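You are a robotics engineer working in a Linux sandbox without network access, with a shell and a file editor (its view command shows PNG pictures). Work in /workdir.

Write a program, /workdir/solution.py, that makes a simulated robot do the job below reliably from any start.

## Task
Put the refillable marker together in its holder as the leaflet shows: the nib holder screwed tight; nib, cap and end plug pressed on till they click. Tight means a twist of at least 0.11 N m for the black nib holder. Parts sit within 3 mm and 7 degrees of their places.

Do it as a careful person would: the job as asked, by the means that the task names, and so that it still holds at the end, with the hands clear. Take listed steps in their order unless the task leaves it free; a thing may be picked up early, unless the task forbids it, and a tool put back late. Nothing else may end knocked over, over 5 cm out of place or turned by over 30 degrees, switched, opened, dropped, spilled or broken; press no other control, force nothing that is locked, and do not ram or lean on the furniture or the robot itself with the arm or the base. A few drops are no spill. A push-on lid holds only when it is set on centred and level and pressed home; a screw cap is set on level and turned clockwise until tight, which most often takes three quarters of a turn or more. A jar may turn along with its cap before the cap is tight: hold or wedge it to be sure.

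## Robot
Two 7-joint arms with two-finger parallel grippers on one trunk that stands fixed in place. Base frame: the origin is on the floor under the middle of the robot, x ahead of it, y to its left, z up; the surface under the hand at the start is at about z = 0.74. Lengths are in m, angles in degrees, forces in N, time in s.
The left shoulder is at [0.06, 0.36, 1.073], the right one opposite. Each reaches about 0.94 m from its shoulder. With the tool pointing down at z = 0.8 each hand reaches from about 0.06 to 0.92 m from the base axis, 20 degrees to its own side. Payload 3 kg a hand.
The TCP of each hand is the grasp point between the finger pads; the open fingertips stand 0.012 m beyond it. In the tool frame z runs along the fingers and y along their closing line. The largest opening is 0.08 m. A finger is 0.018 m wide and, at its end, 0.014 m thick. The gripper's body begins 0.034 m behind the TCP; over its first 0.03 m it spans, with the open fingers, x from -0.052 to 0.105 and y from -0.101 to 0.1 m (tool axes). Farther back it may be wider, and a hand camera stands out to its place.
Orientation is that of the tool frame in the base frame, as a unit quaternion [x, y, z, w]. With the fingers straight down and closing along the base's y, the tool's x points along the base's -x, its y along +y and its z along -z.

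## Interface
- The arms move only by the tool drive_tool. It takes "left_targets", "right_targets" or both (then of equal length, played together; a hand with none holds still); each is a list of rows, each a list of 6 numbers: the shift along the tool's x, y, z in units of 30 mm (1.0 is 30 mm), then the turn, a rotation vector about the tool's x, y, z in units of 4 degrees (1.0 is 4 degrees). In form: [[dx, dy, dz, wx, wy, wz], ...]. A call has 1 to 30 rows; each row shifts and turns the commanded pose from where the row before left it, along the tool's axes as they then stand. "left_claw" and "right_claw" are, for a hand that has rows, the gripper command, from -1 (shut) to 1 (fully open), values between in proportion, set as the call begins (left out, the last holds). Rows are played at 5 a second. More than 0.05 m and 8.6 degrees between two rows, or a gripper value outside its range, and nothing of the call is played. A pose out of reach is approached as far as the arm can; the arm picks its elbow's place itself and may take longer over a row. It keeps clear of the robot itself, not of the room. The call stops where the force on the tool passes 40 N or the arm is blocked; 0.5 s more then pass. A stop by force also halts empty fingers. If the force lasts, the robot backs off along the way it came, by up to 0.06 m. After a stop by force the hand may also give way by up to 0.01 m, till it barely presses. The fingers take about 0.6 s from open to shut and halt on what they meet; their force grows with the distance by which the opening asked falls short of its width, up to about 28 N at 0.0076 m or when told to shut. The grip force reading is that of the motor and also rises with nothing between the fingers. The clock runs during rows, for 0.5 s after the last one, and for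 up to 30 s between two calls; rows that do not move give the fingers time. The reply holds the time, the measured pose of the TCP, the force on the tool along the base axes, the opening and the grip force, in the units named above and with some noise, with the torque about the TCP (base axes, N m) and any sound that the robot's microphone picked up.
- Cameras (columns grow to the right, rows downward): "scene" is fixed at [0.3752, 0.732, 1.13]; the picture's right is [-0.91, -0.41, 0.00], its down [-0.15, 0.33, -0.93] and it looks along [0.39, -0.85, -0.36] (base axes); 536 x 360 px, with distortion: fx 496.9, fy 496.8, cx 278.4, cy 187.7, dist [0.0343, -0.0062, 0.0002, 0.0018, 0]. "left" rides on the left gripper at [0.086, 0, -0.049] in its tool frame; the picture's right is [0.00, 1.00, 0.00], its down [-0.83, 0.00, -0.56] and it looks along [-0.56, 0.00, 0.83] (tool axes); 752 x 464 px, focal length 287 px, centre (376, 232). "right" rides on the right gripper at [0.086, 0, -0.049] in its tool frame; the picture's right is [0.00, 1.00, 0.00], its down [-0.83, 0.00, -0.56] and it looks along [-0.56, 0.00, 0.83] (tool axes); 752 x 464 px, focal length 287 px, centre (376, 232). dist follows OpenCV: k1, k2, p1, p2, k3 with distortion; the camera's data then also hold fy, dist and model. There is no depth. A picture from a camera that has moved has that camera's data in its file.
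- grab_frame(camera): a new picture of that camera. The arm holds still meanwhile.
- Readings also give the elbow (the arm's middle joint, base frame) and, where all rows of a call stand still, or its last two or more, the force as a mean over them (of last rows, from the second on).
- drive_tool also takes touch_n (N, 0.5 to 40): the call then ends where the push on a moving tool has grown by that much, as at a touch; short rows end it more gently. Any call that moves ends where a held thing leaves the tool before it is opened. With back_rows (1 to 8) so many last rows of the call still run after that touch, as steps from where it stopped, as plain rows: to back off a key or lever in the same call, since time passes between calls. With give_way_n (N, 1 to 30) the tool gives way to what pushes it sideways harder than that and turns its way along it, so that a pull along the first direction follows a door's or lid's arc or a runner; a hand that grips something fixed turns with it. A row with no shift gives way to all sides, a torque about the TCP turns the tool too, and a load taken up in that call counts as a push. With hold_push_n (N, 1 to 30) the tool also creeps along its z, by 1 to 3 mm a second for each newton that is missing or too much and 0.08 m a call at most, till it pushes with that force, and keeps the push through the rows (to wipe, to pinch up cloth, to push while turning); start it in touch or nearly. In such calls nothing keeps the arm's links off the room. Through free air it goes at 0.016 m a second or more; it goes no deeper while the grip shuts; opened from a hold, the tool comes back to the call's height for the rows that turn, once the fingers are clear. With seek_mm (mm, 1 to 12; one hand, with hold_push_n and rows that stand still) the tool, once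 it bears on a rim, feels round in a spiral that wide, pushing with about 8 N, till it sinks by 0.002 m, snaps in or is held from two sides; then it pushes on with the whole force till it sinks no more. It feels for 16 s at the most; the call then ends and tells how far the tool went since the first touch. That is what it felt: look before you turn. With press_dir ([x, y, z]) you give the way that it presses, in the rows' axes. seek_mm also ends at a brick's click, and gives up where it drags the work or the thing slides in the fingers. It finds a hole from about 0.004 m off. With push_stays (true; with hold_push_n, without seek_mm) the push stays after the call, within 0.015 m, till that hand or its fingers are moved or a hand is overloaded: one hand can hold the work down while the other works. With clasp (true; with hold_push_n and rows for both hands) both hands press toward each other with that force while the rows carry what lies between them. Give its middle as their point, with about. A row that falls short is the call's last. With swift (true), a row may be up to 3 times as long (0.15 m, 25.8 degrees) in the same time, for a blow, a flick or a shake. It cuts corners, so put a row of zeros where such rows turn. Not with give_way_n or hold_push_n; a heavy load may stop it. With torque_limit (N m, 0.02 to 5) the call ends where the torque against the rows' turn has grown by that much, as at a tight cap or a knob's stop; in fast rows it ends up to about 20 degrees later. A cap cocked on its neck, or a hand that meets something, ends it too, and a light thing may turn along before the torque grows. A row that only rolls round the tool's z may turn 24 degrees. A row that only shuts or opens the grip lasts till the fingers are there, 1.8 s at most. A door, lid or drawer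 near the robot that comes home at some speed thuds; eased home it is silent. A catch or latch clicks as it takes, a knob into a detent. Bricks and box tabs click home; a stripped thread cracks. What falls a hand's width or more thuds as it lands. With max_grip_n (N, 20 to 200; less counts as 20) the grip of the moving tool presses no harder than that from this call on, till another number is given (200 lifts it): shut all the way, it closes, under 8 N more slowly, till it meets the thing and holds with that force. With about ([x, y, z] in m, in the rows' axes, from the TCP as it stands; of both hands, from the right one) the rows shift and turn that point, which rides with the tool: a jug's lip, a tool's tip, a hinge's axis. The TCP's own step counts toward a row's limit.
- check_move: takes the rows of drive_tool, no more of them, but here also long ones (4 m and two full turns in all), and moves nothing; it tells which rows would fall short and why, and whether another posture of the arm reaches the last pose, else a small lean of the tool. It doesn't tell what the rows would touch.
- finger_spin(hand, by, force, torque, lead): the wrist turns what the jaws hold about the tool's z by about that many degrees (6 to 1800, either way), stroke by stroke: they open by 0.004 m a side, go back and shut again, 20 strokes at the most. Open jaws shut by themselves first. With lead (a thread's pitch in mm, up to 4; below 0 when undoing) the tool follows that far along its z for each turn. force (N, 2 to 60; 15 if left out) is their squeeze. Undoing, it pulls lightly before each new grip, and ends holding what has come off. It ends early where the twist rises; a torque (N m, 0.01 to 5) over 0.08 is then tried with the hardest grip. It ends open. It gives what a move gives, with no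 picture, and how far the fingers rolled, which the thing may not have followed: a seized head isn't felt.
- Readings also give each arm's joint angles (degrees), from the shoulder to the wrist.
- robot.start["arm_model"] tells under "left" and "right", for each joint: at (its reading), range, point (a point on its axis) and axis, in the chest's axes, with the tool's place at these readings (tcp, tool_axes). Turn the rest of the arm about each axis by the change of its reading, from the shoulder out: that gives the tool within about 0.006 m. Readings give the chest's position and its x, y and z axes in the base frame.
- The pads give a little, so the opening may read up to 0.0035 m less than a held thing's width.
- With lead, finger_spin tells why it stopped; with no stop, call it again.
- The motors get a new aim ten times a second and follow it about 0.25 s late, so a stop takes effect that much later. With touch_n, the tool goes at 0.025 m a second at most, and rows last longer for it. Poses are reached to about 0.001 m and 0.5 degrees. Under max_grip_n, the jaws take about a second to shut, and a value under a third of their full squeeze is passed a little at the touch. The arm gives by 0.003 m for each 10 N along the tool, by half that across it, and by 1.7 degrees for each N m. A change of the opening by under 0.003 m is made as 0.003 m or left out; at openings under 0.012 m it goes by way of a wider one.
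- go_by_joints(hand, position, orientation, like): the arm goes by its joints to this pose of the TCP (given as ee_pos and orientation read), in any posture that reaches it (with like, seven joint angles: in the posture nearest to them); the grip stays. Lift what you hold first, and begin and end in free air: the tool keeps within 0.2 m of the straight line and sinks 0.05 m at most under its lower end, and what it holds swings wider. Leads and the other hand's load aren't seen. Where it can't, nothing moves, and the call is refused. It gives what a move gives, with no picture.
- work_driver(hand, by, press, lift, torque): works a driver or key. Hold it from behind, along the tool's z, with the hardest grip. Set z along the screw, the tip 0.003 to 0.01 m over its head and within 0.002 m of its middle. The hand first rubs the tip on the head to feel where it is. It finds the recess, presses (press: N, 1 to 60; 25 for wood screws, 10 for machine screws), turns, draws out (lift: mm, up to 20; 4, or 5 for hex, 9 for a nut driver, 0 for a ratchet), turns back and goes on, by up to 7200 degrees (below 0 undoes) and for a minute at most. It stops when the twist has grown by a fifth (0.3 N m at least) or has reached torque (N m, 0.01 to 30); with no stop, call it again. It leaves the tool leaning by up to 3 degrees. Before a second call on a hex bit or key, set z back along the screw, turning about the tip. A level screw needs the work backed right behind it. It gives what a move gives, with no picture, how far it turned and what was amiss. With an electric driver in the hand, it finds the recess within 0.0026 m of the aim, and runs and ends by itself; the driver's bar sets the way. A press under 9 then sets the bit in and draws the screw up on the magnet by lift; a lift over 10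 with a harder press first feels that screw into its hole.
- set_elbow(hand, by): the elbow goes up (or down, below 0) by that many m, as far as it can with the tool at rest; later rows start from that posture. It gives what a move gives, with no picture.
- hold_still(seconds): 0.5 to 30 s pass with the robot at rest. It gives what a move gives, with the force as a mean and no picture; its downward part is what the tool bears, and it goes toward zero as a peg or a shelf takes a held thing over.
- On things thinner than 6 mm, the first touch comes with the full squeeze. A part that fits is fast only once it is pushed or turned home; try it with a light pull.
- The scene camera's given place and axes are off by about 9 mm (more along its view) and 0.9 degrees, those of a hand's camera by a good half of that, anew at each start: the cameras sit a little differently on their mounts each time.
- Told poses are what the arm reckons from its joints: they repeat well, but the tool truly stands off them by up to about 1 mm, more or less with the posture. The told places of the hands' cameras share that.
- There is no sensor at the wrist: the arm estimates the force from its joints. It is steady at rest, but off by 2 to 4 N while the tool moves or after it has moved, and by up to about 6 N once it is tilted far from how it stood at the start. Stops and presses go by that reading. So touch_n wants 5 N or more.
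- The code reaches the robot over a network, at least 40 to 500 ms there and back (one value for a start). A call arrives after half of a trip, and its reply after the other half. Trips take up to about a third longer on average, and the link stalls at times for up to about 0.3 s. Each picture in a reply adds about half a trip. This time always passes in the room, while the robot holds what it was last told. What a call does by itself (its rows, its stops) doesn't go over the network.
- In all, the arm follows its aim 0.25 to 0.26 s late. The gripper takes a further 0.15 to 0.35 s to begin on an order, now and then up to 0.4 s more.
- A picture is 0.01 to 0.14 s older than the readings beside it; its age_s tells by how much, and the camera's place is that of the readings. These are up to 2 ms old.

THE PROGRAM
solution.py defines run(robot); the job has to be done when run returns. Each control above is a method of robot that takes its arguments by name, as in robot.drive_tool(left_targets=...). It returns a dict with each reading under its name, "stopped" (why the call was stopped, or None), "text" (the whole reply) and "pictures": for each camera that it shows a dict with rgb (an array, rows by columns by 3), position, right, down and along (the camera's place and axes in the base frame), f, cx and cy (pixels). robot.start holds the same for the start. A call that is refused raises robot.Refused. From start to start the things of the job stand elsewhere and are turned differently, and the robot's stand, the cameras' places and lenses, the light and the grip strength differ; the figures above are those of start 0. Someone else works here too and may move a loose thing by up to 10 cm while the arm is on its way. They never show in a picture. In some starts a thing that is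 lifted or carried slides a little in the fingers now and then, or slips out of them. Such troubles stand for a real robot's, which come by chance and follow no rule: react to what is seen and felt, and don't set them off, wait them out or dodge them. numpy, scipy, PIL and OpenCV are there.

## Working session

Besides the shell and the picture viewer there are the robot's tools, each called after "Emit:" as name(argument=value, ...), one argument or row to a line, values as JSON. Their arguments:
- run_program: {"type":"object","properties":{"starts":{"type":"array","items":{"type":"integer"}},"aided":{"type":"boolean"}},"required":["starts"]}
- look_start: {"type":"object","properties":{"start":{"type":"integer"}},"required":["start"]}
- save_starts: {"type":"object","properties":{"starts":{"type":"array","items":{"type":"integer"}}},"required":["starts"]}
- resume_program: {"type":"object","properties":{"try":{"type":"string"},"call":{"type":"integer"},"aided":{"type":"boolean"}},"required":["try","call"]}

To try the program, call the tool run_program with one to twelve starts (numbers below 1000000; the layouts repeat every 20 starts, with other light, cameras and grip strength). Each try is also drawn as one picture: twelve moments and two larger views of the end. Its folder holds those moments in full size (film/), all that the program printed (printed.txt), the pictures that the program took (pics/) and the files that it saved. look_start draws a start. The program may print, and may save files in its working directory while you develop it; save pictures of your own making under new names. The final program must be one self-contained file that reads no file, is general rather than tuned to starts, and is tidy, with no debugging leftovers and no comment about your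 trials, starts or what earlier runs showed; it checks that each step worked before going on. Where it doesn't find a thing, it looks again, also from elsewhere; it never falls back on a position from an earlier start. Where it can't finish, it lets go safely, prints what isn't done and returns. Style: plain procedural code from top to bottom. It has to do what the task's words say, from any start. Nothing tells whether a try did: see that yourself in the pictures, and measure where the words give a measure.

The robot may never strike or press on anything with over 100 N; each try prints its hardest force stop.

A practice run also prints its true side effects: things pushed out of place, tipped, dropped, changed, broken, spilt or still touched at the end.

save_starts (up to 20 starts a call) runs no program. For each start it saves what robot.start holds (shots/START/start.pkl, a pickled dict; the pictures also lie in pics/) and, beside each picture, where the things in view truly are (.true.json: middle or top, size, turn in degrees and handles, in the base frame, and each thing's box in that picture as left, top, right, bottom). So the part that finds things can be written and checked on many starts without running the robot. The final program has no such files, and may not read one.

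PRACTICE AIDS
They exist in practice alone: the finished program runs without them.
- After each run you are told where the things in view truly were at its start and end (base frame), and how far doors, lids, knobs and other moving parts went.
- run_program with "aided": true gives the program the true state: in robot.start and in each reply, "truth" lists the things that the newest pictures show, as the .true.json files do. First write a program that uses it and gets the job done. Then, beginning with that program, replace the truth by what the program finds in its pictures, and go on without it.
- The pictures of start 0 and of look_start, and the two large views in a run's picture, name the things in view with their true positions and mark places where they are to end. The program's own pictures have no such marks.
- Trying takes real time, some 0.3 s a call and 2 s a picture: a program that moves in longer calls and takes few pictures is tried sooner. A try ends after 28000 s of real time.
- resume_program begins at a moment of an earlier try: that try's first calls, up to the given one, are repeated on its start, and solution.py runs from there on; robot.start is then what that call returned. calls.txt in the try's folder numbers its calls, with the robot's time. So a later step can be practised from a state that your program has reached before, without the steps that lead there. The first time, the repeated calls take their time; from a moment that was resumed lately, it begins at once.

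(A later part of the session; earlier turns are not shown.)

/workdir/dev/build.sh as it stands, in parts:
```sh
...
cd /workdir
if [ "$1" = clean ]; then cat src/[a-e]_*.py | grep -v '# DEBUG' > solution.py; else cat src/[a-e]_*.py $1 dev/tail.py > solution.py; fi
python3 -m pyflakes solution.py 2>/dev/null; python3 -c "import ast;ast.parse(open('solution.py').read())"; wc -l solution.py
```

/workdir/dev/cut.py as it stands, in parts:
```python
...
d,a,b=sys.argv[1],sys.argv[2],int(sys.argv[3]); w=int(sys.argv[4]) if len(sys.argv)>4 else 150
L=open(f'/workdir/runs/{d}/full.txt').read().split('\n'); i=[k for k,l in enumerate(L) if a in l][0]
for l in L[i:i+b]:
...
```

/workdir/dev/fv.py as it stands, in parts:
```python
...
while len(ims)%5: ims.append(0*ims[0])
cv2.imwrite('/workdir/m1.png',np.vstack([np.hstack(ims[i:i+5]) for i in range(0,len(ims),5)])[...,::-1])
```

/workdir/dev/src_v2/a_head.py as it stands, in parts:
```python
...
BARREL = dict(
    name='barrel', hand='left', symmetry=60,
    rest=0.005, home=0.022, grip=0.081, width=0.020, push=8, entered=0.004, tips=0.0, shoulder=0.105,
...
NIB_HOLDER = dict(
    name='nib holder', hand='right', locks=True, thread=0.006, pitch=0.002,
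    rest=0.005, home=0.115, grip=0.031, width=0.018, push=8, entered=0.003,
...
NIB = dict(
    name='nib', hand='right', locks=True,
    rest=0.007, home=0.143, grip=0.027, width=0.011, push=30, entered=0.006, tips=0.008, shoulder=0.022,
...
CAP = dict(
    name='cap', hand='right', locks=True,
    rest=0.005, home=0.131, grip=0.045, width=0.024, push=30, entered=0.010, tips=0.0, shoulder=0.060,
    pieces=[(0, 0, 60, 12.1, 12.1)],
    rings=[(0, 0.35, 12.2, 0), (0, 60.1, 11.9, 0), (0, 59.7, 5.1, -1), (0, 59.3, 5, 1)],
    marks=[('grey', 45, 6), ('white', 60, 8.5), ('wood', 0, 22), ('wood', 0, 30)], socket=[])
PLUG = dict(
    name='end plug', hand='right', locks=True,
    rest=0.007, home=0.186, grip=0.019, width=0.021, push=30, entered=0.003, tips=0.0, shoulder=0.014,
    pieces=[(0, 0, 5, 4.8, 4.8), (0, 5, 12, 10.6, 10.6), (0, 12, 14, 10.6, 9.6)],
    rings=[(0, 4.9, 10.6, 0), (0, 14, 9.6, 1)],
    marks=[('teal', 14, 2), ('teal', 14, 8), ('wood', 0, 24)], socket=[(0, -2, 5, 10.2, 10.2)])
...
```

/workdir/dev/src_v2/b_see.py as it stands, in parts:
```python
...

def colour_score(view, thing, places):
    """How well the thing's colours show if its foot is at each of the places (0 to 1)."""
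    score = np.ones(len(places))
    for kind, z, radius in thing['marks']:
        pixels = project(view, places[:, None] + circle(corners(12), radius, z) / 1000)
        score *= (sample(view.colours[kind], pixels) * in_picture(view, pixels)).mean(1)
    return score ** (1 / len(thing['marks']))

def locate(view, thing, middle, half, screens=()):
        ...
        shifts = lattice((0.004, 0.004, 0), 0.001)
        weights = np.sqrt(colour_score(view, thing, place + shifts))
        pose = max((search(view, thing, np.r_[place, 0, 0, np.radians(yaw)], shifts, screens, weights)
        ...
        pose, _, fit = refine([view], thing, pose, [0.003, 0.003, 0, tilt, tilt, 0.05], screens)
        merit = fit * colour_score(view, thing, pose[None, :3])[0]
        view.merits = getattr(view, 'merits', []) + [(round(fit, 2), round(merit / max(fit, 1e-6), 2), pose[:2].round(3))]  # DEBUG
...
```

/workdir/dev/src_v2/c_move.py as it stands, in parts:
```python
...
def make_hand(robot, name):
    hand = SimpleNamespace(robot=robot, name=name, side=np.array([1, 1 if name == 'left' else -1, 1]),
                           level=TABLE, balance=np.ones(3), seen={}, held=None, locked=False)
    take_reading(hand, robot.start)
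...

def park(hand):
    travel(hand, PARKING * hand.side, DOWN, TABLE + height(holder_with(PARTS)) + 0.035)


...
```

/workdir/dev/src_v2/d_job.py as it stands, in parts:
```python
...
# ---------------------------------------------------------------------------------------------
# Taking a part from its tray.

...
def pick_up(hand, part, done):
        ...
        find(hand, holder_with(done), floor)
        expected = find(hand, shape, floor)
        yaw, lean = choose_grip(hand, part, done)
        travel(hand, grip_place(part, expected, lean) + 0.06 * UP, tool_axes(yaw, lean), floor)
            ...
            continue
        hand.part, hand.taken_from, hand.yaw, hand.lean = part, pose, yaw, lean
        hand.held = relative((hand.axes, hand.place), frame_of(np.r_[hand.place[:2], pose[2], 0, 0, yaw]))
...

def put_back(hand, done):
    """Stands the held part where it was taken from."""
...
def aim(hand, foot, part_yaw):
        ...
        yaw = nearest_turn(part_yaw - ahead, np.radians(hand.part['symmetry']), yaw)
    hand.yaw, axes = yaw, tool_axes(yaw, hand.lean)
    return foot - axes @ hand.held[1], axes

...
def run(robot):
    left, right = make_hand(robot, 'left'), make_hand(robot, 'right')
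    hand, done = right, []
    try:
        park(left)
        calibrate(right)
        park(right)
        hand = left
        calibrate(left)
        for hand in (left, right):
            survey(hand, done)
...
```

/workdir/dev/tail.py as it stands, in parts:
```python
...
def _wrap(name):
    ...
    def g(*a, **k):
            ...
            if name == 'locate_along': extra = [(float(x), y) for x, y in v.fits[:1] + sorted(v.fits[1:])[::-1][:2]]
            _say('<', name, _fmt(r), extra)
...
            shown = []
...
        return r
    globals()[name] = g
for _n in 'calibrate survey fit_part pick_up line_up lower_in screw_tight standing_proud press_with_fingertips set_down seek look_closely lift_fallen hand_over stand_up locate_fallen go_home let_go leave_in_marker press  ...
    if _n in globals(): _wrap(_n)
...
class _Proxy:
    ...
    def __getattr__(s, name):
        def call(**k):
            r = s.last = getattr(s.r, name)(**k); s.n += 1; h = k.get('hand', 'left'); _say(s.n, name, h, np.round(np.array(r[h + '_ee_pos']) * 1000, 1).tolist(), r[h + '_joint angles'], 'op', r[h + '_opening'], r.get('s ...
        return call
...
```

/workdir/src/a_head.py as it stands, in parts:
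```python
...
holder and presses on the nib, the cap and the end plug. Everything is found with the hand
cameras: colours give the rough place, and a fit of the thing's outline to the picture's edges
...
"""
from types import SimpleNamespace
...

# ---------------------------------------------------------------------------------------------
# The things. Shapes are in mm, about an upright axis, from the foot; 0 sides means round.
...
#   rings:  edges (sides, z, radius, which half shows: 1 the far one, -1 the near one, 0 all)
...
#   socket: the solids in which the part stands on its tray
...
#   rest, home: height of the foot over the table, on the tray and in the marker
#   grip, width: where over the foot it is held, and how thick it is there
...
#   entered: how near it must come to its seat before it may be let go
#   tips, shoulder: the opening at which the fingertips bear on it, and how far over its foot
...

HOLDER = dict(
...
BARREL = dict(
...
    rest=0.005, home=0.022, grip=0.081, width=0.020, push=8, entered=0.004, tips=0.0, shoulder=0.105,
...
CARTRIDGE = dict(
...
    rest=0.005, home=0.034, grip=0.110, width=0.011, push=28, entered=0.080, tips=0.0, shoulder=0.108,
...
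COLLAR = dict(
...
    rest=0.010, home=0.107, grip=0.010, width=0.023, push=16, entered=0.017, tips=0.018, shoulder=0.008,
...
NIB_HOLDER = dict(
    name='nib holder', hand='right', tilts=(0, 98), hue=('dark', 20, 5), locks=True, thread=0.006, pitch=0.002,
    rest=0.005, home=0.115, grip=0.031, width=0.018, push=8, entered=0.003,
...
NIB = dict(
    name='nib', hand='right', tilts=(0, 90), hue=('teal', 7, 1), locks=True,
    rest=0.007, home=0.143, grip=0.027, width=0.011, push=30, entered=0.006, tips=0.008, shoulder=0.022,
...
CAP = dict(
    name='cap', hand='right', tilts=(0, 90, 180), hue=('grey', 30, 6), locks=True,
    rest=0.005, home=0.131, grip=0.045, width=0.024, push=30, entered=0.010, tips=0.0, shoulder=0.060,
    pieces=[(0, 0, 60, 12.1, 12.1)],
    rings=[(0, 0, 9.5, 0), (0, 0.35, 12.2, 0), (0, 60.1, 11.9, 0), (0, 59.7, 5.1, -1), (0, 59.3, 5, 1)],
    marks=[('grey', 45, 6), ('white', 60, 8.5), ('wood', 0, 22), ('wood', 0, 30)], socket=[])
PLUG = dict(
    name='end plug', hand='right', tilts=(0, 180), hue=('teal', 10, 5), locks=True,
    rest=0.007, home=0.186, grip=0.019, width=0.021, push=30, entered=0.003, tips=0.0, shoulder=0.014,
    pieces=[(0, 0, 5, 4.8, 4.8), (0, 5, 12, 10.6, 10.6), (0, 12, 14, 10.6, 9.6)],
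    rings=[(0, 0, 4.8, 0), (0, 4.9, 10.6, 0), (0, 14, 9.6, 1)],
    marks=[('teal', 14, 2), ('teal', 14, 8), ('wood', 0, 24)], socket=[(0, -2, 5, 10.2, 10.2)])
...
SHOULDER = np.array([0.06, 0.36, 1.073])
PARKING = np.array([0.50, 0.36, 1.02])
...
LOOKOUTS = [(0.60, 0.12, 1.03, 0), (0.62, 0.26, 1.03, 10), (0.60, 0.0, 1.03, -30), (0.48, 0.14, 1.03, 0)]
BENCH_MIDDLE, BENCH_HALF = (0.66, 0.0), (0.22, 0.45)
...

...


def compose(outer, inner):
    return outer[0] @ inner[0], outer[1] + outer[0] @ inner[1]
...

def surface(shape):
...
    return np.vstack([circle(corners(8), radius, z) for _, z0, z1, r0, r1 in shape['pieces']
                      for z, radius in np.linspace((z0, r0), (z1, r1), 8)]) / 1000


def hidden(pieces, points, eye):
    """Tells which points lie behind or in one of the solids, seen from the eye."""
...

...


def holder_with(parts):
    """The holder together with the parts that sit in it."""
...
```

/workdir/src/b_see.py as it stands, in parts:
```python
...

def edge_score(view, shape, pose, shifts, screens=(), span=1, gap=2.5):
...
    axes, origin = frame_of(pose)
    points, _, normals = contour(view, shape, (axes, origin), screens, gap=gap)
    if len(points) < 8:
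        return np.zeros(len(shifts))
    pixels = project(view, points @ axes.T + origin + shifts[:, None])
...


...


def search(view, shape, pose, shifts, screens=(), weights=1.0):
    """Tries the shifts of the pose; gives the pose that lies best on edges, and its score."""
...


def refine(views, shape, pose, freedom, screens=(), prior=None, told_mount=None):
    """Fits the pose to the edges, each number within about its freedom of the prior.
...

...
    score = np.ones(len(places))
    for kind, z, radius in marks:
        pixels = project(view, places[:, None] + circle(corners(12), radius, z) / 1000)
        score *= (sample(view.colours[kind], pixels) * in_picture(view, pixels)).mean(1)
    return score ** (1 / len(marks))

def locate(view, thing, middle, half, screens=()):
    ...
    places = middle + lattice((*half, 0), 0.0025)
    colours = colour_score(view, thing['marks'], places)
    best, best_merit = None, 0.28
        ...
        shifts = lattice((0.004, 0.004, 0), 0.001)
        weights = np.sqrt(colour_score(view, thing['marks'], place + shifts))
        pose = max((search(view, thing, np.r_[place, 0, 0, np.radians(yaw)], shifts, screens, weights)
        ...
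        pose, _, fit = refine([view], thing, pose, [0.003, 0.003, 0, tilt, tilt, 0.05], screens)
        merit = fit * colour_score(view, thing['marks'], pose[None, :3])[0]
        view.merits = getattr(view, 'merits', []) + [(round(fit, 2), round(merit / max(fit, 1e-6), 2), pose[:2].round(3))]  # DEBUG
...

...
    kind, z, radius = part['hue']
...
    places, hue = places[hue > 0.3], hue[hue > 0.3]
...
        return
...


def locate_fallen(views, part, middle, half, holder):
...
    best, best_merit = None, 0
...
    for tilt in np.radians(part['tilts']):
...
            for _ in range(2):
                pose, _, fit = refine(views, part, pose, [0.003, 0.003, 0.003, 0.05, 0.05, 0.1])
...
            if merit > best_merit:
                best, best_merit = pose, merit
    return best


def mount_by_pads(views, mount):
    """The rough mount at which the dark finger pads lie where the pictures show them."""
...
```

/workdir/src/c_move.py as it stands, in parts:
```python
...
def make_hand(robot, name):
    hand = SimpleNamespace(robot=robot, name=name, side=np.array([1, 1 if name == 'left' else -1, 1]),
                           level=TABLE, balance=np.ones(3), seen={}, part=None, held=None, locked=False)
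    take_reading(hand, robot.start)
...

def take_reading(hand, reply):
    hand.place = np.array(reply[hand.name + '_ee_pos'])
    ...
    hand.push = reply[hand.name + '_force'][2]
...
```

```bash
cd /workdir; cp -r src dev/src_v2; python3 - <<'E'
import re
def sub(path, pairs):
    s = open(path).read()
    for a, b in pairs:
        assert s.count(a) == 1, (path, a, s.count(a))
        s = s.replace(a, b)
    open(path, 'w').write(s)

sub('src/a_head.py', [
("""cameras: colours give the rough place, and a fit of the thing's outline to the picture's edges
gives the exact one.
""", """cameras: colours give the rough place, and a fit of the thing's outline to the picture's edges
gives the exact one. A part that slips is sought again; one that has fallen over is passed from
hand to hand to stand it up.
"""),
("""#   marks:  colours (kind, z, radius)
#   socket: the solids in which the part stands on its tray
# The rest is in m and N.
""", """#   marks:  colours (kind, z, radius) that show when it stands in its place
#   hue:    a mark that shows however the part lies
#   socket: the solids in which the part stands on its tray
# The rest is in m, N and degrees.
#   symmetry: the turn after which a thing that is not round looks the same
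#   tilts: the angles of its axis at which it can come to rest
"""),
("""#   tips, shoulder: the opening at which the fingertips bear on it, and how far over its foot
""", """#   tips, shoulder: the opening at which the fingertips bear on it, and how far over its foot
#   locks: it is home only once it has clicked or come tight
#   thread, pitch: how far it screws down, in all and in one turn
"""),
("name='barrel', hand='left', symmetry=60,", "name='barrel', hand='left', tilts=(0, 90), hue=('grey', 50, 4), symmetry=60,"),
("name='cartridge', hand='left',", "name='cartridge', hand='left', tilts=(0, 90), hue=('teal', 54, 2),"),
("name='collar', hand='left',", "name='collar', hand='left', tilts=(0,), hue=('teal', 7, 10),"),
("name='nib holder', hand='right', locks", "name='nib holder', hand='right', tilts=(0, 98), hue=('dark', 20, 5), locks"),
("name='nib', hand='right', locks", "name='nib', hand='right', tilts=(0, 90), hue=('teal', 7, 1), locks"),
("name='cap', hand='right', locks", "name='cap', hand='right', tilts=(0, 90, 180), hue=('grey', 30, 6), locks"),
("name='end plug', hand='right', locks", "name='end plug', hand='right', tilts=(0, 180), hue=('teal', 10, 5), locks"),
("rings=[(0, 0.35, 12.2, 0), (0, 60.1", "rings=[(0, 0, 9.5, 0), (0, 0.35, 12.2, 0), (0, 60.1"),
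("rings=[(0, 4.9, 10.6, 0), (0, 14", "rings=[(0, 0, 4.8, 0), (0, 4.9, 10.6, 0), (0, 14"),
("""PARKING = np.array([0.50, 0.36, 1.02])
""", """PARKING = np.array([0.50, 0.36, 1.02])
MEETING = np.array([0.47, 0.0, 1.03])
"""),
("""def hidden(pieces""", '''def surface(shape):
    """Points all over the shape, in m."""
    return np.vstack([circle(corners(8), radius, z) for _, z0, z1, r0, r1 in shape['pieces']
                      for z, radius in np.linspace((z0, r0), (z1, r1), 8)]) / 1000


def hidden(pieces'''),
("""def holder_with(parts)""", '''def off_tray(part, rest):
    """The part as it stands anywhere else, with its foot `rest` over the table."""
    marks = [mark for mark in part['marks'] if mark[0] not in ('wood', 'brown', 'light')]
    return dict(part, rest=rest, marks=marks)


def holder_with(parts)'''),
])

s = open('src/b_see.py').read()
a, b = s.index('def search('), s.index('def refine(')
s = s[:a] + '''def edge_score(view, shape, pose, shifts, screens=(), span=1, gap=2.5):
    """How well the outline lies within `span` pixels of edges at each shift of the pose (0 to 1)."""
    axes, origin = frame_of(pose)
    points, _, normals = contour(view, shape, (axes, origin), screens, gap=gap)
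    if len(points) < 8:
        return np.zeros(len(shifts))
    pixels = project(view, points @ axes.T + origin + shifts[:, None])
    step = sample(view.image, pixels + span * normals) - sample(view.image, pixels - span * normals)
    return (np.minimum(np.linalg.norm(step, axis=-1) / 28, 1) * in_picture(view, pixels)).mean(1)


def best_shift(pose, shifts, scores):
    return np.r_[pose[:3] + shifts[scores.argmax()], pose[3:]], scores.max()


def search(view, shape, pose, shifts, screens=(), weights=1.0):
    """Tries the shifts of the pose; gives the pose that lies best on edges, and its score."""
    return best_shift(pose, shifts, weights * edge_score(view, shape, pose, shifts, screens))


''' + s[b:]
a = s.index('def mount_by_pads(')
s = s[:a] + '''def resting_poses(views, part, tilt, middle, holder):
    """For each way that the part may point at this tilt: its likeliest pose near `middle`, and its score."""
    places = np.r_[middle, holder[2]] + lattice((0.05, 0.05, 0), 0.004)
    on_holder = np.abs((places - holder[:3]) @ frame_of(holder)[0]).max(1) < 0.05
    places[:, 2] += np.where(on_holder, 0.021, 0.002) - (surface(part) @ turn([0, tilt, 0])[2]).min()
    kind, z, radius = part['hue']
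    hue = np.mean([colour_score(view, [(kind, z * np.cos(tilt), radius)], places) for view in views], 0)
    places, hue = places[hue > 0.3], hue[hue > 0.3]
    if len(places) == 0:
        return
    shifts, gap = places - places.mean(0), 2 + 50 * height(part)
    headings = np.radians(range(0, part.get('symmetry', 1), 15))
    for heading in corners(int(12 + 600 * height(part))) if np.sin(tilt) > 0.5 else headings:
        ahead = np.array([np.cos(heading), np.sin(heading), 0])
        foot = places.mean(0) - ahead * np.sin(tilt) * z / 1000
        pose = np.r_[foot, tilt * np.cross(UP, ahead)[:2], heading + np.radians(30)]
        edges = np.mean([edge_score(view, part, pose, shifts, (), 2, gap) for view in views], 0)
        yield best_shift(pose, shifts, np.sqrt(hue) * edges)


def locate_fallen(views, part, middle, half, holder):
    """The pose of the part, however it has come to rest within about `half` of `middle`, or None."""
    best, best_merit = None, 0
    views[-1].fallen = []  # DEBUG
    for tilt in np.radians(part['tilts']):
        rough = [result for offset in lattice(half, 0.1)
                 for result in resting_poses(views, part, tilt, middle + offset, holder)]
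        for pose, _ in sorted(rough, key=lambda result: -result[1])[:10]:
            for _ in range(2):
                pose, _, fit = refine(views, part, pose, [0.003, 0.003, 0.003, 0.05, 0.05, 0.1])
            merit = (fit - 0.55) * sum(len(contour(view, part, frame_of(pose))[0]) for view in views)
            views[-1].fallen.append((round(merit), round(fit, 2), (1000 * pose[:3]).round().tolist(), frame_of(pose)[0][:, 2].round(2).tolist()))  # DEBUG
            if merit > best_merit:
                best, best_merit = pose, merit
    return best


''' + s[a:]
open('src/b_see.py', 'w').write(s)
sub('src/b_see.py', [
('''def colour_score(view, thing, places):
    """How well the thing's colours show if its foot is at each of the places (0 to 1)."""''',
'''def colour_score(view, marks, places):
    """How well a thing's colours show if its foot is at each of the places (0 to 1)."""'''),
("in thing['marks']:", "in marks:"),
("len(thing['marks'])", "len(marks)"),
("colour_score(view, thing, places)", "colour_score(view, thing['marks'], places)"),
("colour_score(view, thing, place + shifts)", "colour_score(view, thing['marks'], place + shifts)"),
("colour_score(view, thing, pose[None, :3])", "colour_score(view, thing['marks'], pose[None, :3])"),
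])

sub('src/c_move.py', [
("seen={}, held=None, locked=False)", "seen={}, part=None, held=None, locked=False)"),
("""    hand.locked |= 'snap' in str(reply.get('heard'))
""", """    hand.locked |= 'snap' in str(reply.get('heard'))
    if hand.held is not None and (hand.opening < 0.003 or 'left the tool' in str(reply['stopped'])):
        hand.held = None
        raise Slipped(f"the {hand.part['name']} slipped out of the fingers")
"""),
("""    take_reading(hand, reply)
    if hand.held is not None and (hand.opening < 0.003 or 'left the tool' in str(reply['stopped'])):
        hand.held = None
        raise Slipped(f"the {hand.part['name']} slipped out of the fingers")
""", """    take_reading(hand, reply)
"""),
("""def press(hand""", '''def swing_to(hand, place, axes):
    """Goes to the pose by the joints, in the posture nearest to the one that the arm began with."""
    reply = hand.robot.go_by_joints(hand=hand.name, position=place.tolist(),
                                    orientation=Rotation.from_matrix(axes).as_quat().tolist(),
                                    like=hand.robot.start[hand.name + '_joint angles'])
    take_reading(hand, reply)
    if reply['stopped']:
        raise NotDone(f'the {hand.name} arm was stopped on its way')


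def press(hand'''),
("""def park(hand):
    travel(hand, PARKING * hand.side, DOWN, TABLE + height(holder_with(PARTS)) + 0.035)
""", '''def park(hand, axes=DOWN):
    travel(hand, PARKING * hand.side, axes, TABLE + height(holder_with(PARTS)) + 0.035)


def go_home(hand):
    """Parks the hand, however far it is turned."""
    if hand.axes[2, 2] < -0.8:
        park(hand, hand.axes)
    swing_to(hand, PARKING * hand.side, DOWN)
'''),
])

s = open('src/d_job.py').read()
a, b = s.index('def choose_grip('), s.index('def grip_place(')
s = s[:a] + '''def room(hand, part, done, place, axes):
    """How far the gripper at this pose stays from all things but the part; more than 5 mm is not told."""
    others = [other for other in PARTS if other is not part and other not in done and other['name'] in hand.seen]
    points = np.vstack([hand.seen[thing['name']][:3] + surface(thing) for thing in [*others, holder_with(done)]])
    local = (points - place) @ axes
    return min(0.005, *(np.maximum(low - local, local - high).max(1).min() for low, high in GRIPPER_BOXES))


def choose_grip(hand, part, done):
    """The yaw and lean for taking the part: within reach, with the gripper clear of the rest."""
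    pose, holder = hand.seen[part['name']], hand.seen['holder']
    carry = free_level(hand, done) + part['grip'] - 0.01
    far_lean = lean_to_reach(hand, np.r_[holder[:2], carry], bearing(hand, holder) + np.radians(30))
    period = np.radians(part.get('symmetry', 10))
    middle = nearest_turn(pose[5], period, bearing(hand, pose) / 2)
    choices = []
    for yaw in middle + period * np.arange(-6, 7):
        if abs(yaw - bearing(hand, pose)) < np.radians(70):
            lean = max(far_lean, lean_to_reach(hand, np.r_[pose[:2], carry], yaw))
            clear = room(hand, part, done, grip_place(part, pose, lean), tool_axes(yaw, lean))
            choices.append((clear - 0.005 * lean - 0.001 * abs(yaw - middle), clear, yaw, lean))
    _, clear, yaw, lean = max(choices)
    hand.clear = min(clear, getattr(hand, 'clear', 1))  # DEBUG
    if clear < -0.008:
        raise NotDone(f"there is no room to take the {part['name']}")
    return yaw, lean


''' + s[b:]
a, b = s.index('def put_back('), s.index('# ------', s.index('def put_back('))
s = s[:a] + '''def set_down(hand, done):
    """Puts the held part down at its resting place."""
    place, axes = hand.resting
    travel(hand, place + 0.04 * UP, axes, free_level(hand, done))
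    settle(hand, place + 0.04 * UP, axes)
    move(hand, place + 0.003 * UP, step=0.005, touch_n=6)
    hand.locked = False
    press(hand, place, 6)
    let_go(hand)


# ---------------------------------------------------------------------------------------------
# Getting back a part that is not where it was.

def look_closely(hand, part, middle, done):
    """The pose of the part that rests near `middle`, from three sides; None if it isn't there."""
    floor, views = free_level(hand, done), []
    for yaw in bearing(hand, middle) + np.radians([-60, 0, 60]):
        place = np.r_[middle[:2] - 0.06 * np.array([np.cos(yaw), np.sin(yaw)]), floor]
        travel(hand, place, tool_axes(yaw, lean_to_reach(hand, place, yaw)), floor)
        look(hand)
        views.append(hand.view)
    return locate_fallen(views, part, middle[:2], (0, 0), find(hand, holder_with(done), floor))


def lift_fallen(hand, part, pose, done):
    """Takes a part that lies or is upside down from above, with the camera toward its foot."""
    part_axes, foot = frame_of(pose)
    axis = part_axes[:, 2]
    place = foot + axis * max(part['grip'] - 0.035, 0.005)
    lowest = foot[2] + (surface(part) @ part_axes[2]).min()
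    place[2] = max(place[2], lowest + 0.0135, hand.level + 0.0135)
    yaws = [np.arctan2(axis[1], axis[0])] if axis[2] > -0.7 else bearing(hand, foot) + np.radians([0, -45, 45])
    axes = max((tool_axes(yaw, 0) for yaw in yaws), key=lambda axes: room(hand, part, done, place, axes))
    if room(hand, part, done, place, axes) < -0.008:
        raise NotDone(f"there is no room to take the fallen {part['name']}")
    park(hand)
    swing_to(hand, PARKING * hand.side, axes)
    set_opening(hand, part['width'] + 0.016)
    travel(hand, np.r_[place[:2], free_level(hand, done)], axes, free_level(hand, done))
    settle(hand, np.r_[place[:2], free_level(hand, done)], axes)
    if not move(hand, place, axes, step=0.005, touch_n=8):
        move(hand, hand.place + 0.001 * UP)
    set_opening(hand, 0)
    if abs(hand.opening - part['width']) > 0.004:
        let_go(hand)
        return
    hand.part, hand.resting = part, (hand.place, axes)
    hand.held = relative((hand.axes, np.r_[place[:2], hand.place[2]]), (part_axes, foot))
    move(hand, hand.place + 0.04 * UP, step=0.012)


def hand_over(giver, taker):
    """The taker comes along the part's axis and grips its top; if it has it, the giver lets go."""
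    part, side = giver.part, giver.side[1]
    angle = np.arccos(np.clip(-giver.held[0][2, 2], -1, 1))
    crossed = angle > np.radians(135)
    half = side * (np.pi if crossed else angle) / 2
    swing_to(giver, MEETING, turn([-half, 0, 0]) @ tool_axes(-side * np.pi / 2, 0))
    axes = turn([half, 0, 0]) @ tool_axes(0 if crossed else side * np.pi / 2, 0)
    frame = compose((giver.axes, giver.place), giver.held)
    place = frame[1] + part['grip'] * frame[0][:, 2]
    set_opening(taker, WIDE)
    swing_to(taker, place - 0.08 * axes[:, 2], axes)
    if move(taker, place, axes, step=0.005, touch_n=10):
        settle(taker, place, axes)
        set_opening(taker, 0)
    leaving = taker
    if abs(taker.opening - part['width']) < 0.004:
        taker.part, taker.held, giver.held = part, relative((taker.axes, taker.place), frame), None
        leaving = giver
    set_opening(leaving, WIDE)
    move(leaving, leaving.place - 0.08 * leaving.axes[:, 2])
    go_home(leaving)


def stand_up(hand, part, pose, done):
    """Stands the fallen part upright on the table, in front of the holder."""
    other = hand.other
    place = hand.seen['holder'][:3] + [-0.14, 0, part['grip']]
    other.resting = place, tool_axes(bearing(other, place), 0)
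    try:
        lift_fallen(hand, part, pose, done)
        if hand.held is not None:
            park(hand, hand.axes)
            hand_over(hand, other)
    finally:
        go_home(hand)
        go_home(other)
    for carrier in (hand, other):
        if carrier.held is not None:
            swing_to(carrier, PARKING * carrier.side, carrier.resting[1])
            set_down(carrier, done)
            go_home(carrier)
            return carrier.resting[0]
    return pose[:3]


def seek(hand, part, done):
    """Finds the part anew and sees that it stands upright; gives its shape as it then stands."""
    floor = free_level(hand, done)
    for back in (0, 0.15, 0):
        views = []
        for lookout in LOOKOUTS:
            look_from(hand, np.subtract(lookout, (back, 0, 0, 0)), floor)
            views.append(hand.view)
            pose = spot(hand, on_tray(part))
            if pose is not None and (hand.part is not part or np.linalg.norm((pose[:3] - hand.resting[0])[:2]) < 0.004):
                return on_tray(part)
        holder = find(hand, holder_with(done), floor)
        pose = locate_fallen(views, part, np.subtract(BENCH_MIDDLE, (back, 0)), BENCH_HALF, holder)
        if pose is not None:
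            axes, foot = frame_of(pose)
            pose = look_closely(hand, part, foot + axes[:, 2] * height(part) / 2, done)
        if pose is not None and not upright(pose):
            pose = look_closely(hand, part, stand_up(hand, part, pose, done), done)
        if pose is not None and upright(pose):
            hand.seen[part['name']] = pose
            return off_tray(part, pose[2] - hand.level)
    raise NotDone(f"the {part['name']} was not found standing")


''' + s[b:]
open('src/d_job.py', 'w').write(s)
sub('src/d_job.py', [
("""        expected = find(hand, shape, floor)
""", """        if part['name'] not in hand.seen:
            shape = seek(hand, part, done)
        expected = hand.seen[part['name']]
"""),
("hand.part, hand.taken_from, hand.yaw, hand.lean = part, pose, yaw, lean", "hand.part, hand.lean, hand.resting = part, lean, (hand.place, hand.axes)"),
("    hand.yaw, axes = yaw, tool_axes(yaw, hand.lean)\n", "    axes = tool_axes(yaw, hand.lean)\n"),
("""            print(f'Trying again: {trouble}.')
            hand.seen.pop(part['name'], None)
""", """            print(f'Trying again: {trouble}.')
            hand.seen.pop(part['name'], None)
            set_opening(hand, WIDE)
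            over_marker = 'holder' in hand.seen and np.linalg.norm(hand.place[:2] - hand.seen['holder'][:2]) < 0.01
            if over_marker and standing_proud(hand, part, done) is not None:
                break
"""),
("""    hand, done = right, []
    try:
        park(left)
        calibrate(right)
        park(right)
        hand = left
        calibrate(left)
""", """    left.other, right.other = right, left
    done = []
    try:
        park(left)
        calibrate(right)
        park(right)
        calibrate(left)
"""),
("""        try:
            if hand.held is not None:
                put_back(hand, done)
            park(hand)
        except (NotDone, robot.Refused) as trouble:
            print(f'The hand could not be taken clear: {trouble}.')""",
"""        for hand in sorted((left, right), key=lambda hand: hand.held is not None):
            try:
                go_home(hand)
                if hand.held is not None:
                    set_down(hand, done)
                    go_home(hand)
            except (NotDone, robot.Refused) as trouble:
                print(f'The {hand.name} hand could not be taken clear: {trouble}.')"""),
("Taking a part from its tray.", "Taking a part from where it stands."),
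])
sub('src/a_head.py', [("def compose(outer", """def upright(pose):
    return np.hypot(pose[3], pose[4]) < np.radians(20)


def compose(outer""")])
s = open('dev/tail.py').read()
s = s.replace("put_back let_go", "set_down seek look_closely lift_fallen hand_over stand_up locate_fallen go_home let_go")
s = s.replace("            _say('<', name, _fmt(r), extra)\n", "            _say('<', name, _fmt(r), extra)\n        if name == 'locate_fallen':\n            shown = []\n            for m in sorted(a[0][-1].fallen)[::-1]:\n                if len(shown) < 3 and all(np.abs(np.subtract(m[2], o[2])).max() > 5 for o in shown): shown.append(m); _say('   ', m)\n")
s = s.replace("r = s.last = getattr(s.r, name)(**k); s.n += 1; _say(s.n, name, k, r.get('stopped'), s.truth(r)); return r",
 "r = s.last = getattr(s.r, name)(**k); s.n += 1; h = k.get('hand', 'left'); _say(s.n, name, h, np.round(np.array(r[h + '_ee_pos']) * 1000, 1).tolist(), r[h + '_joint angles'], 'op', r[h + '_opening'], r.get('stopped'), s.truth(r)); return r")
open('dev/tail.py', 'w').write(s)
E
cat > dev/x22.py <<'E'


def run(robot):
    "drops one part on purpose, then lets pick_up get it back"
    left, right = make_hand(robot, 'left'), make_hand(robot, 'right')
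    left.other, right.other = right, left
    rng = np.random.default_rng(int(robot.start['pictures']['left']['rgb'].sum()))
    part = _VICTIMS[rng.integers(len(_VICTIMS))]
    hand = left if part['hand'] == 'left' else right
    park(left); calibrate(right); park(right); calibrate(left); park(left)
    done = []
    survey(hand, done)
    pick_up(hand, part, done)
    holder = hand.seen['holder']
    at = np.r_[hand.place[:2] + rng.uniform(-0.04, 0.04, 2) + [-0.09, 0] if rng.random() < 0.5 else hand.place[:2] + rng.uniform(0.1, 0.4) * (holder[:2] - hand.place[:2]), hand.level + part['grip'] + 0.075]
    travel(hand, at, tool_axes(rng.uniform(-1.2, 1.2), rng.choice([-0.45, 0.2, 0])), free_level(hand, done))
    hand.held = None; set_opening(hand, WIDE); robot.hold_still(seconds=3)
    hand.seen.pop(part['name'])
    print('dropped', part['name'], 'call', robot.n)
    try:
        pick_up(hand, part, done)
        print('picked up again', hand.opening)
        set_down(hand, done)
    except (NotDone, robot.Refused) as t: print('FAILED', t)
    go_home(hand); look_from(hand, LOOKOUTS[3], 1.0)
    print([l.strip() for l in _OUT if '< locate_fallen' in l or '> stand_up' in l and 0])
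_VICTIMS = [CAP, CAP, BARREL]
E
dev/build.sh dev/x22.py
```

```text
1229 solution.py
```

Emit:
run_program(
  starts=[360,361,362],
  aided=true,
)

```text
start 360: the program ran to its end; ended at 5 s after 4 calls; force stops 0; side effects: none; picture: runs/027_start360/film.png
truly, at the start (base frame, m): steel marker holder middle [0.698, 0.084, 0.764], turned -163.0 degrees; marker barrel middle [0.734, 0.302, 0.797], turned -111.0 degrees; teal ink cartridge middle [0.706, 0.231, 0.799], turned -111.0 degrees; teal collar middle [0.647, 0.295, 0.754], turned -111.0 degrees; black nib holder middle [0.729, -0.082, 0.766], turned -90.0 degrees; felt nib middle [0.649, -0.082, 0.764], turned -90.0 degrees; white marker cap middle [0.729, -0.158, 0.775], turned -90.0 degrees; teal end plug middle [0.649, -0.158, 0.754], turned -90.0 degrees; nib tray middle [0.689, -0.12, 0.75], turned -90.0 degrees; barrel tray middle [0.683, 0.281, 0.753], turned -111.0 degrees
truly, at the end (base frame, m): steel marker holder middle [0.698, 0.084, 0.764], turned -163.0 degrees; marker barrel middle [0.734, 0.302, 0.797], turned -111.0 degrees; teal ink cartridge middle [0.706, 0.231, 0.799], turned -111.0 degrees; teal collar middle [0.647, 0.295, 0.754], turned -111.0 degrees; black nib holder middle [0.729, -0.082, 0.766], turned -90.0 degrees; felt nib middle [0.649, -0.082, 0.764], turned -90.0 degrees; white marker cap middle [0.729, -0.158, 0.775], turned -90.0 degrees; teal end plug middle [0.649, -0.158, 0.754], turned -90.0 degrees; nib tray middle [0.689, -0.12, 0.75], turned -90.0 degrees; barrel tray middle [0.683, 0.281, 0.753], turned -111.0 degrees
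~~~~^^^^^^^^^^^^^^^^^^^^^^^^^^^^^^^^^^^^^^^^^
  File "solution.py", line 679, in look_from
    look(hand)
    ~~~~^^^^^^
  File "solution.py", line 1195, in look
    _look(hand); _LOG[-1].update(told=hand.told_mount, mount=hand.mount, level=hand.level, balance=hand.balance, held=hand.held, seen=dict(hand.seen), part=getattr(hand, 'part', {}).get('name'))
                                                                                                                                                            ^^^^^^^^^^^^^^^^^^^^^^^^^^^^^
AttributeError: 'NoneType' object has no attribute 'get'

{}

start 361: the program ran to its end; ended at 5 s after 4 calls; force stops 0; side effects: none; picture: runs/027_start361/film.png
truly, at the start (base frame, m): steel marker holder middle [0.585, 0.016, 0.764], turned -17.0 degrees; marker barrel middle [0.67, 0.244, 0.797], turned -88.0 degrees; teal ink cartridge middle [0.673, 0.168, 0.799], turned -88.0 degrees; teal collar middle [0.594, 0.203, 0.754], turned -88.0 degrees; black nib holder middle [0.679, -0.132, 0.766], turned -90.0 degrees; felt nib middle [0.599, -0.132, 0.764], turned -90.0 degrees; white marker cap middle [0.679, -0.208, 0.775], turned -90.0 degrees; teal end plug middle [0.599, -0.208, 0.754], turned -90.0 degrees; barrel tray middle [0.632, 0.205, 0.753], turned -88.0 degrees; nib tray middle [0.639, -0.17, 0.75], turned -90.0 degrees; marker leaflet middle [0.906, -0.048, 0.873], turned -94.0 degrees
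truly, at the end (base frame, m): steel marker holder middle [0.585, 0.016, 0.764], turned -17.0 degrees; marker barrel middle [0.67, 0.244, 0.797], turned -88.0 degrees; teal ink cartridge middle [0.673, 0.168, 0.799], turned -88.0 degrees; teal collar middle [0.594, 0.203, 0.754], turned -88.0 degrees; black nib holder middle [0.679, -0.132, 0.766], turned -90.0 degrees; felt nib middle [0.599, -0.132, 0.764], turned -90.0 degrees; white marker cap middle [0.679, -0.208, 0.775], turned -90.0 degrees; teal end plug middle [0.599, -0.208, 0.754], turned -90.0 degrees; nib tray middle [0.639, -0.17, 0.75], turned -90.0 degrees; barrel tray middle [0.632, 0.205, 0.753], turned -88.0 degrees; marker leaflet middle [0.906, -0.048, 0.873], turned -94.0 degrees
~~~~^^^^^^^^^^^^^^^^^^^^^^^^^^^^^^^^^^^^^^^^^
  File "solution.py", line 679, in look_from
    look(hand)
    ~~~~^^^^^^
  File "solution.py", line 1195, in look
    _look(hand); _LOG[-1].update(told=hand.told_mount, mount=hand.mount, level=hand.level, balance=hand.balance, held=hand.held, seen=dict(hand.seen), part=getattr(hand, 'part', {}).get('name'))
                                                                                                                                                            ^^^^^^^^^^^^^^^^^^^^^^^^^^^^^
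AttributeError: 'NoneType' object has no attribute 'get'

{}

start 362: the program ran to its end; ended at 5 s after 4 calls; force stops 0; side effects: none; picture: runs/027_start362/film.png
truly, at the start (base frame, m): steel marker holder middle [0.586, 0.071, 0.764], turned -36.0 degrees; marker barrel middle [0.681, 0.31, 0.797], turned -100.0 degrees; teal ink cartridge middle [0.667, 0.236, 0.799], turned -100.0 degrees; teal collar middle [0.598, 0.287, 0.754], turned -100.0 degrees; black nib holder middle [0.679, -0.082, 0.766], turned -90.0 degrees; felt nib middle [0.599, -0.082, 0.764], turned -90.0 degrees; white marker cap middle [0.679, -0.158, 0.775], turned -90.0 degrees; teal end plug middle [0.599, -0.158, 0.754], turned -90.0 degrees; nib tray middle [0.639, -0.12, 0.75], turned -90.0 degrees; barrel tray middle [0.635, 0.28, 0.753], turned -100.0 degrees
truly, at the end (base frame, m): steel marker holder middle [0.586, 0.071, 0.764], turned -36.0 degrees; marker barrel middle [0.681, 0.31, 0.797], turned -100.0 degrees; teal ink cartridge middle [0.667, 0.236, 0.799], turned -100.0 degrees; teal collar middle [0.598, 0.287, 0.754], turned -100.0 degrees; black nib holder middle [0.679, -0.082, 0.766], turned -90.0 degrees; felt nib middle [0.599, -0.082, 0.764], turned -90.0 degrees; white marker cap middle [0.679, -0.158, 0.775], turned -90.0 degrees; teal end plug middle [0.599, -0.158, 0.754], turned -90.0 degrees; nib tray middle [0.639, -0.12, 0.75], turned -90.0 degrees; barrel tray middle [0.635, 0.28, 0.753], turned -100.0 degrees; marker leaflet middle [0.893, 0.096, 0.873], turned -92.0 degrees
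~~~~^^^^^^^^^^^^^^^^^^^^^^^^^^^^^^^^^^^^^^^^^
  File "solution.py", line 679, in look_from
    look(hand)
    ~~~~^^^^^^
  File "solution.py", line 1195, in look
    _look(hand); _LOG[-1].update(told=hand.told_mount, mount=hand.mount, level=hand.level, balance=hand.balance, held=hand.held, seen=dict(hand.seen), part=getattr(hand, 'part', {}).get('name'))
                                                                                                                                                            ^^^^^^^^^^^^^^^^^^^^^^^^^^^^^
AttributeError: 'NoneType' object has no attribute 'get'

{}
```

```bash
cd /workdir; sed -i "s/part=getattr(hand, 'part', {}).get('name')/part=(hand.part or {}).get('name')/" dev/tail.py; dev/build.sh dev/x22.py
```

```text
1229 solution.py
```

Emit:
run_program(
  starts=[360,361,362],
  aided=true,
)

```text
start 360: the program ran to its end; ended at 216 s after 93 calls; force stops 0; side effects: none; picture: runs/028_start360/film.png
truly, at the start (base frame, m): steel marker holder middle [0.698, 0.084, 0.764], turned -163.0 degrees; marker barrel middle [0.734, 0.302, 0.797], turned -111.0 degrees; teal ink cartridge middle [0.706, 0.231, 0.799], turned -111.0 degrees; teal collar middle [0.647, 0.295, 0.754], turned -111.0 degrees; black nib holder middle [0.729, -0.082, 0.766], turned -90.0 degrees; felt nib middle [0.649, -0.082, 0.764], turned -90.0 degrees; white marker cap middle [0.729, -0.158, 0.775], turned -90.0 degrees; teal end plug middle [0.649, -0.158, 0.754], turned -90.0 degrees; nib tray middle [0.689, -0.12, 0.75], turned -90.0 degrees; barrel tray middle [0.683, 0.281, 0.753], turned -111.0 degrees
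truly, at the end (base frame, m): steel marker holder middle [0.698, 0.084, 0.764], turned -163.0 degrees; marker barrel middle [0.664, 0.252, 0.755], turned -93.0 degrees; teal ink cartridge middle [0.706, 0.23, 0.799], turned -120.0 degrees; teal collar middle [0.647, 0.293, 0.754], turned -106.0 degrees; black nib holder middle [0.729, -0.082, 0.766], turned -90.0 degrees; felt nib middle [0.649, -0.082, 0.764], turned -90.0 degrees; white marker cap middle [0.729, -0.158, 0.775], turned -90.0 degrees; teal end plug middle [0.649, -0.158, 0.754], turned -90.0 degrees; barrel tray middle [0.683, 0.281, 0.753], turned -112.0 degrees; nib tray middle [0.689, -0.12, 0.75], turned -90.0 degrees
dropped barrel call 53
FAILED there is no room to take the fallen barrel
['< locate_fallen [610.0, 254.8, 757.3] [3.5, 90.0, 386.6]', '< locate_fallen [607.8, 254.9, 758.1] [3.8, 89.8, 26.5]', '< locate_fallen [612.6, 254.3, 754.5] [3.7, 89.9, 384.9]']
{'pick_up': 2, 'choose_grip': 1, 'check_grip': 1}

start 361: the program ran to its end; ended at 142 s after 88 calls; force stops 0; side effects: none; picture: runs/028_start361/film.png
truly, at the start (base frame, m): steel marker holder middle [0.585, 0.016, 0.764], turned -17.0 degrees; marker barrel middle [0.67, 0.244, 0.797], turned -88.0 degrees; teal ink cartridge middle [0.673, 0.168, 0.799], turned -88.0 degrees; teal collar middle [0.594, 0.203, 0.754], turned -88.0 degrees; black nib holder middle [0.679, -0.132, 0.766], turned -90.0 degrees; felt nib middle [0.599, -0.132, 0.764], turned -90.0 degrees; white marker cap middle [0.679, -0.208, 0.775], turned -90.0 degrees; teal end plug middle [0.599, -0.208, 0.754], turned -90.0 degrees; barrel tray middle [0.632, 0.205, 0.753], turned -88.0 degrees; nib tray middle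 [0.639, -0.17, 0.75], turned -90.0 degrees; marker leaflet middle [0.906, -0.048, 0.873], turned -94.0 degrees
truly, at the end (base frame, m): steel marker holder middle [0.585, 0.016, 0.764], turned -17.0 degrees; marker barrel middle [0.67, 0.244, 0.797], turned -88.0 degrees; teal ink cartridge middle [0.673, 0.168, 0.799], turned -88.0 degrees; teal collar middle [0.594, 0.203, 0.754], turned -88.0 degrees; black nib holder middle [0.638, -0.122, 0.766], turned -92.0 degrees; felt nib middle [0.599, -0.132, 0.764], turned -90.0 degrees; white marker cap middle [0.663, -0.173, 0.775], turned -117.0 degrees; teal end plug middle [0.599, -0.208, 0.754], turned -90.0 degrees; nib tray middle [0.639, -0.17, 0.75], turned -90.0 degrees; barrel tray middle [0.632, 0.205, 0.753], turned -88.0 degrees
dropped cap call 47
picked up again 0.024
['< locate_fallen [662.2, -173.6, 745.1] [-0.1, -0.6, 30.0]', '< locate_fallen [662.6, -173.6, 744.5] [0.0, -0.5, 30.0]']
{'pick_up': 2, 'choose_grip': 2, 'check_grip': 2}

start 362: the program ran to its end; ended at 213 s after 77 calls; force stops 0; side effects: none; picture: runs/028_start362/film.png
truly, at the start (base frame, m): steel marker holder middle [0.586, 0.071, 0.764], turned -36.0 degrees; marker barrel middle [0.681, 0.31, 0.797], turned -100.0 degrees; teal ink cartridge middle [0.667, 0.236, 0.799], turned -100.0 degrees; teal collar middle [0.598, 0.287, 0.754], turned -100.0 degrees; black nib holder middle [0.679, -0.082, 0.766], turned -90.0 degrees; felt nib middle [0.599, -0.082, 0.764], turned -90.0 degrees; white marker cap middle [0.679, -0.158, 0.775], turned -90.0 degrees; teal end plug middle [0.599, -0.158, 0.754], turned -90.0 degrees; nib tray middle [0.639, -0.12, 0.75], turned -90.0 degrees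; barrel tray middle [0.635, 0.28, 0.753], turned -100.0 degrees
truly, at the end (base frame, m): steel marker holder middle [0.586, 0.071, 0.764], turned -36.0 degrees; marker barrel middle [0.616, 0.321, 0.755], turned -119.0 degrees; teal ink cartridge middle [0.668, 0.235, 0.799], turned -100.0 degrees; teal collar middle [0.599, 0.29, 0.754], turned -98.0 degrees; black nib holder middle [0.679, -0.082, 0.766], turned -90.0 degrees; felt nib middle [0.599, -0.082, 0.764], turned -90.0 degrees; white marker cap middle [0.679, -0.158, 0.775], turned -90.0 degrees; teal end plug middle [0.599, -0.158, 0.754], turned -90.0 degrees; barrel tray middle [0.635, 0.28, 0.753], turned -100.0 degrees; nib tray middle [0.639, -0.12, 0.75], turned -90.0 degrees
dropped barrel call 48
FAILED the barrel was not found standing
[]
{'pick_up': 2, 'choose_grip': 1, 'check_grip': 1}
```

```bash
cd /workdir; cat dev/cut.py; sed -n '/> seek/,$p' runs/028_start362/full.txt | cut -c1-170 | head -70; echo; sed -n '/> seek/,$p' runs/028_start360/full.txt | grep -A4 '< locate_fallen' | cut -c1-150; cat > dev/pv.py <<'E'
from off import *
# pv.py rundir n1 n2 ... : montage of pictures
L=load('/workdir/runs/'+sys.argv[1]); ims=[]
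for n in sys.argv[2:]:
    e=byn(L,int(n)); im=rgb(e).copy(); cv2.putText(im,n,(5,20),0,0.7,(255,0,0),2); ims.append(im)
if len(ims)%2: ims.append(0*ims[0])
cv2.imwrite('/workdir/m1.png',np.vstack([np.hstack(ims[i:i+2]) for i in range(0,len(ims),2)])[...,::-1])
E
```

```text
import sys,re
d,a,b=sys.argv[1],sys.argv[2],int(sys.argv[3]); w=int(sys.argv[4]) if len(sys.argv)>4 else 150
L=open(f'/workdir/runs/{d}/full.txt').read().split('\n'); i=[k for k,l in enumerate(L) if a in l][0]
for l in L[i:i+b]:
    l=l.strip()
    if l.startswith('>') and not any(x in l for x in ('lower_in','line_up','pick_up','fit_part','press','leave')): continue
    print(re.sub(r' Mz \S+','',l).replace('stopped in row','row').replace(' (right hand)','').replace(' (left hand)','').replace(',','')[:w])
  > seek l barrel ..
    50 t85 l [600.7, 119.1, 1030.5] [0.2, 0.1, 0.2] F [2.9, -1.8, 0.2] Mz -0.05 op 0.0516 0.0   
    51 picture 
    > spot l barrel
    < spot None []
    52 t87 l [619.9, 260.2, 1030.1] [-0.3, -0.3, 9.8] F [-0.4, -3.9, -1.0] Mz -0.08 op 0.0516 0.1   
    53 picture 
    > spot l barrel
    < spot None []
    54 t90 l [601.5, 0.1, 1029.5] [0.1, 0.0, -29.5] F [-1.6, -1.4, -0.8] Mz -0.03 op 0.0516 0.0   
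    55 picture 
    > spot l barrel
    < spot None [(0.21, 0.55)]
    56 t93 l [480.0, 141.4, 1029.4] [-0.3, 0.1, -0.1] F [0.9, -1.6, 1.5] Mz -0.11 op 0.0516 0.1   
    57 picture 
    > spot l barrel
    < spot None []
    > locate_fallen .. barrel [660.0, 0.0] (0.2200, 0.4500) [587.1, 69.9, 740.8] [0.0, 0.0, 144.3]
        (-171, 0.33, [800.0, 4.0, 755.0], [0.11, -0.99, 0.01])
        (-173, 0.36, [800.0, -100.0, 753.0], [0.07, 1.0, 0.06])
        (-177, 0.35, [806.0, -101.0, 756.0], [-0.04, 1.0, -0.06])
    58 t125 l [450.1, 119.1, 1030.1] [0.5, -0.2, -0.2] F [0.2, 0.1, -0.8] Mz 0.0 op 0.0516 0.0   
    59 picture 
    > spot l barrel
    < spot None []
    60 t128 l [469.4, 260.6, 1029.3] [-0.4, 0.2, 10.3] F [0.0, -3.0, 2.1] Mz -0.05 op 0.0516 0.1   
    61 picture 
    > spot l barrel
    < spot None []
    62 t131 l [449.9, -0.7, 1029.5] [0.0, 0.4, -30.1] F [0.0, -2.2, -0.7] Mz -0.06 op 0.0516 0.1   
    63 picture 
    > spot l barrel
    < spot None []
    64 t134 l [330.1, 140.3, 1029.5] [0.0, -0.3, -0.1] F [0.2, -1.9, -1.2] Mz -0.03 op 0.0516 0.1   
    65 picture 
    > spot l barrel
    < spot None [(0.28, 0.89), (0.26, 0.88)]
    > locate_fallen .. barrel [510.0, 0.0] (0.2200, 0.4500) [587.1, 69.9, 740.8] [0.0, 0.0, 144.3]
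        (-8, 0.54, [568.0, 348.0, 757.0], [0.88, -0.47, -0.0])
        (-23, 0.52, [647.0, 307.0, 756.0], [-0.89, 0.45, 0.02])
        (-164, 0.36, [657.0, 302.0, 751.0], [-0.92, 0.39, 0.03])
    66 t167 l [600.0, 119.6, 1029.5] [0.0, 0.3, 0.0] F [-1.0, -0.7, 1.7] Mz -0.06 op 0.0516 0.0   
    67 picture 
    > spot l barrel
    < spot None []
    68 t169 l [620.2, 261.3, 1029.1] [-0.4, -0.2, 9.9] F [-1.0, -3.3, 1.4] Mz 0.01 op 0.0516 0.1   
    69 picture 
    > spot l barrel
    < spot None [(0.18, 0.49), (0.16, 0.43)]
    70 t173 l [600.6, -0.5, 1028.6] [0.4, 0.5, -29.9] F [0.9, 0.3, -0.7] Mz 0.01 op 0.0516 0.0   
    71 picture 
    > spot l barrel
    < spot None [(0.22, 0.55)]
    72 t176 l [479.0, 139.5, 1029.8] [-0.3, -0.1, 0.2] F [-0.5, -2.2, -0.2] Mz 0.04 op 0.0516 0.2   
    73 picture 
    > spot l barrel
    < spot None [(0.24, 0.4)]
    > locate_fallen .. barrel [660.0, 0.0] (0.2200, 0.4500) [587.1, 69.9, 740.8] [0.0, 0.0, 144.3]
        (-149, 0.38, [806.0, 5.0, 753.0], [0.01, 1.0, -0.05])
        (-172, 0.36, [801.0, -109.0, 753.0], [0.15, 0.99, 0.0])
        (-185, 0.31, [793.0, 61.0, 756.0], [0.43, -0.9, 0.02])
> go_home l
  74 t209 l [501.0, 360.2, 1019.5] [-0.3, -0.1, 0.1] F [0.3, -1.8, 0.7] Mz 0.04 op 0.0516 0.1   
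  75 go_by_joints left [499.7, 360.2, 1020.0] [-4.4, -15.0, 4.2, 143.1, 1.7, 51.7, -1.2] op 0.0516 None 
76 t212 l [479.9, 139.5, 1029.5] [0.6, -0.0, 0.2] F [-2.2, -1.9, 0.5] Mz -0.03 op 0.0516 0.1   
77 picture 

    < locate_fallen [610.0, 254.8, 757.3] [3.5, 90.0, 386.6] 
        (71, 0.64, [610.0, 255.0, 757.0], [1.0, -0.04, -0.0])
        (-62, 0.48, [890.0, 153.0, 753.0], [0.01, 1.0, 0.02])
        (-97, 0.44, [713.0, 251.0, 756.0], [-1.0, 0.03, 0.02])
    > look_closely l barrel [662.5, 252.7, 757.3] ..
--
    < locate_fallen [607.8, 254.9, 758.1] [3.8, 89.8, 26.5] 
        (95, 0.68, [608.0, 255.0, 758.0], [1.0, -0.04, 0.0])
        (-42, 0.5, [710.0, 251.0, 757.0], [-1.0, 0.03, 0.02])
        (-205, 0.29, [637.0, 297.0, 752.0], [0.73, -0.69, -0.04])
    > look_closely l barrel [660.2, 252.7, 758.2] ..
--
      < locate_fallen [612.6, 254.3, 754.5] [3.7, 89.9, 384.9] 
          (116, 0.75, [613.0, 254.0, 755.0], [1.0, -0.04, -0.0])
          (-116, 0.38, [716.0, 252.0, 752.0], [-1.0, 0.06, -0.03])
          (-177, 0.28, [687.0, 255.0, 750.0], [-1.0, -0.02, 0.07])
    < look_closely [612.6, 254.3, 754.5] [3.7, 89.9, 384.9] 
```

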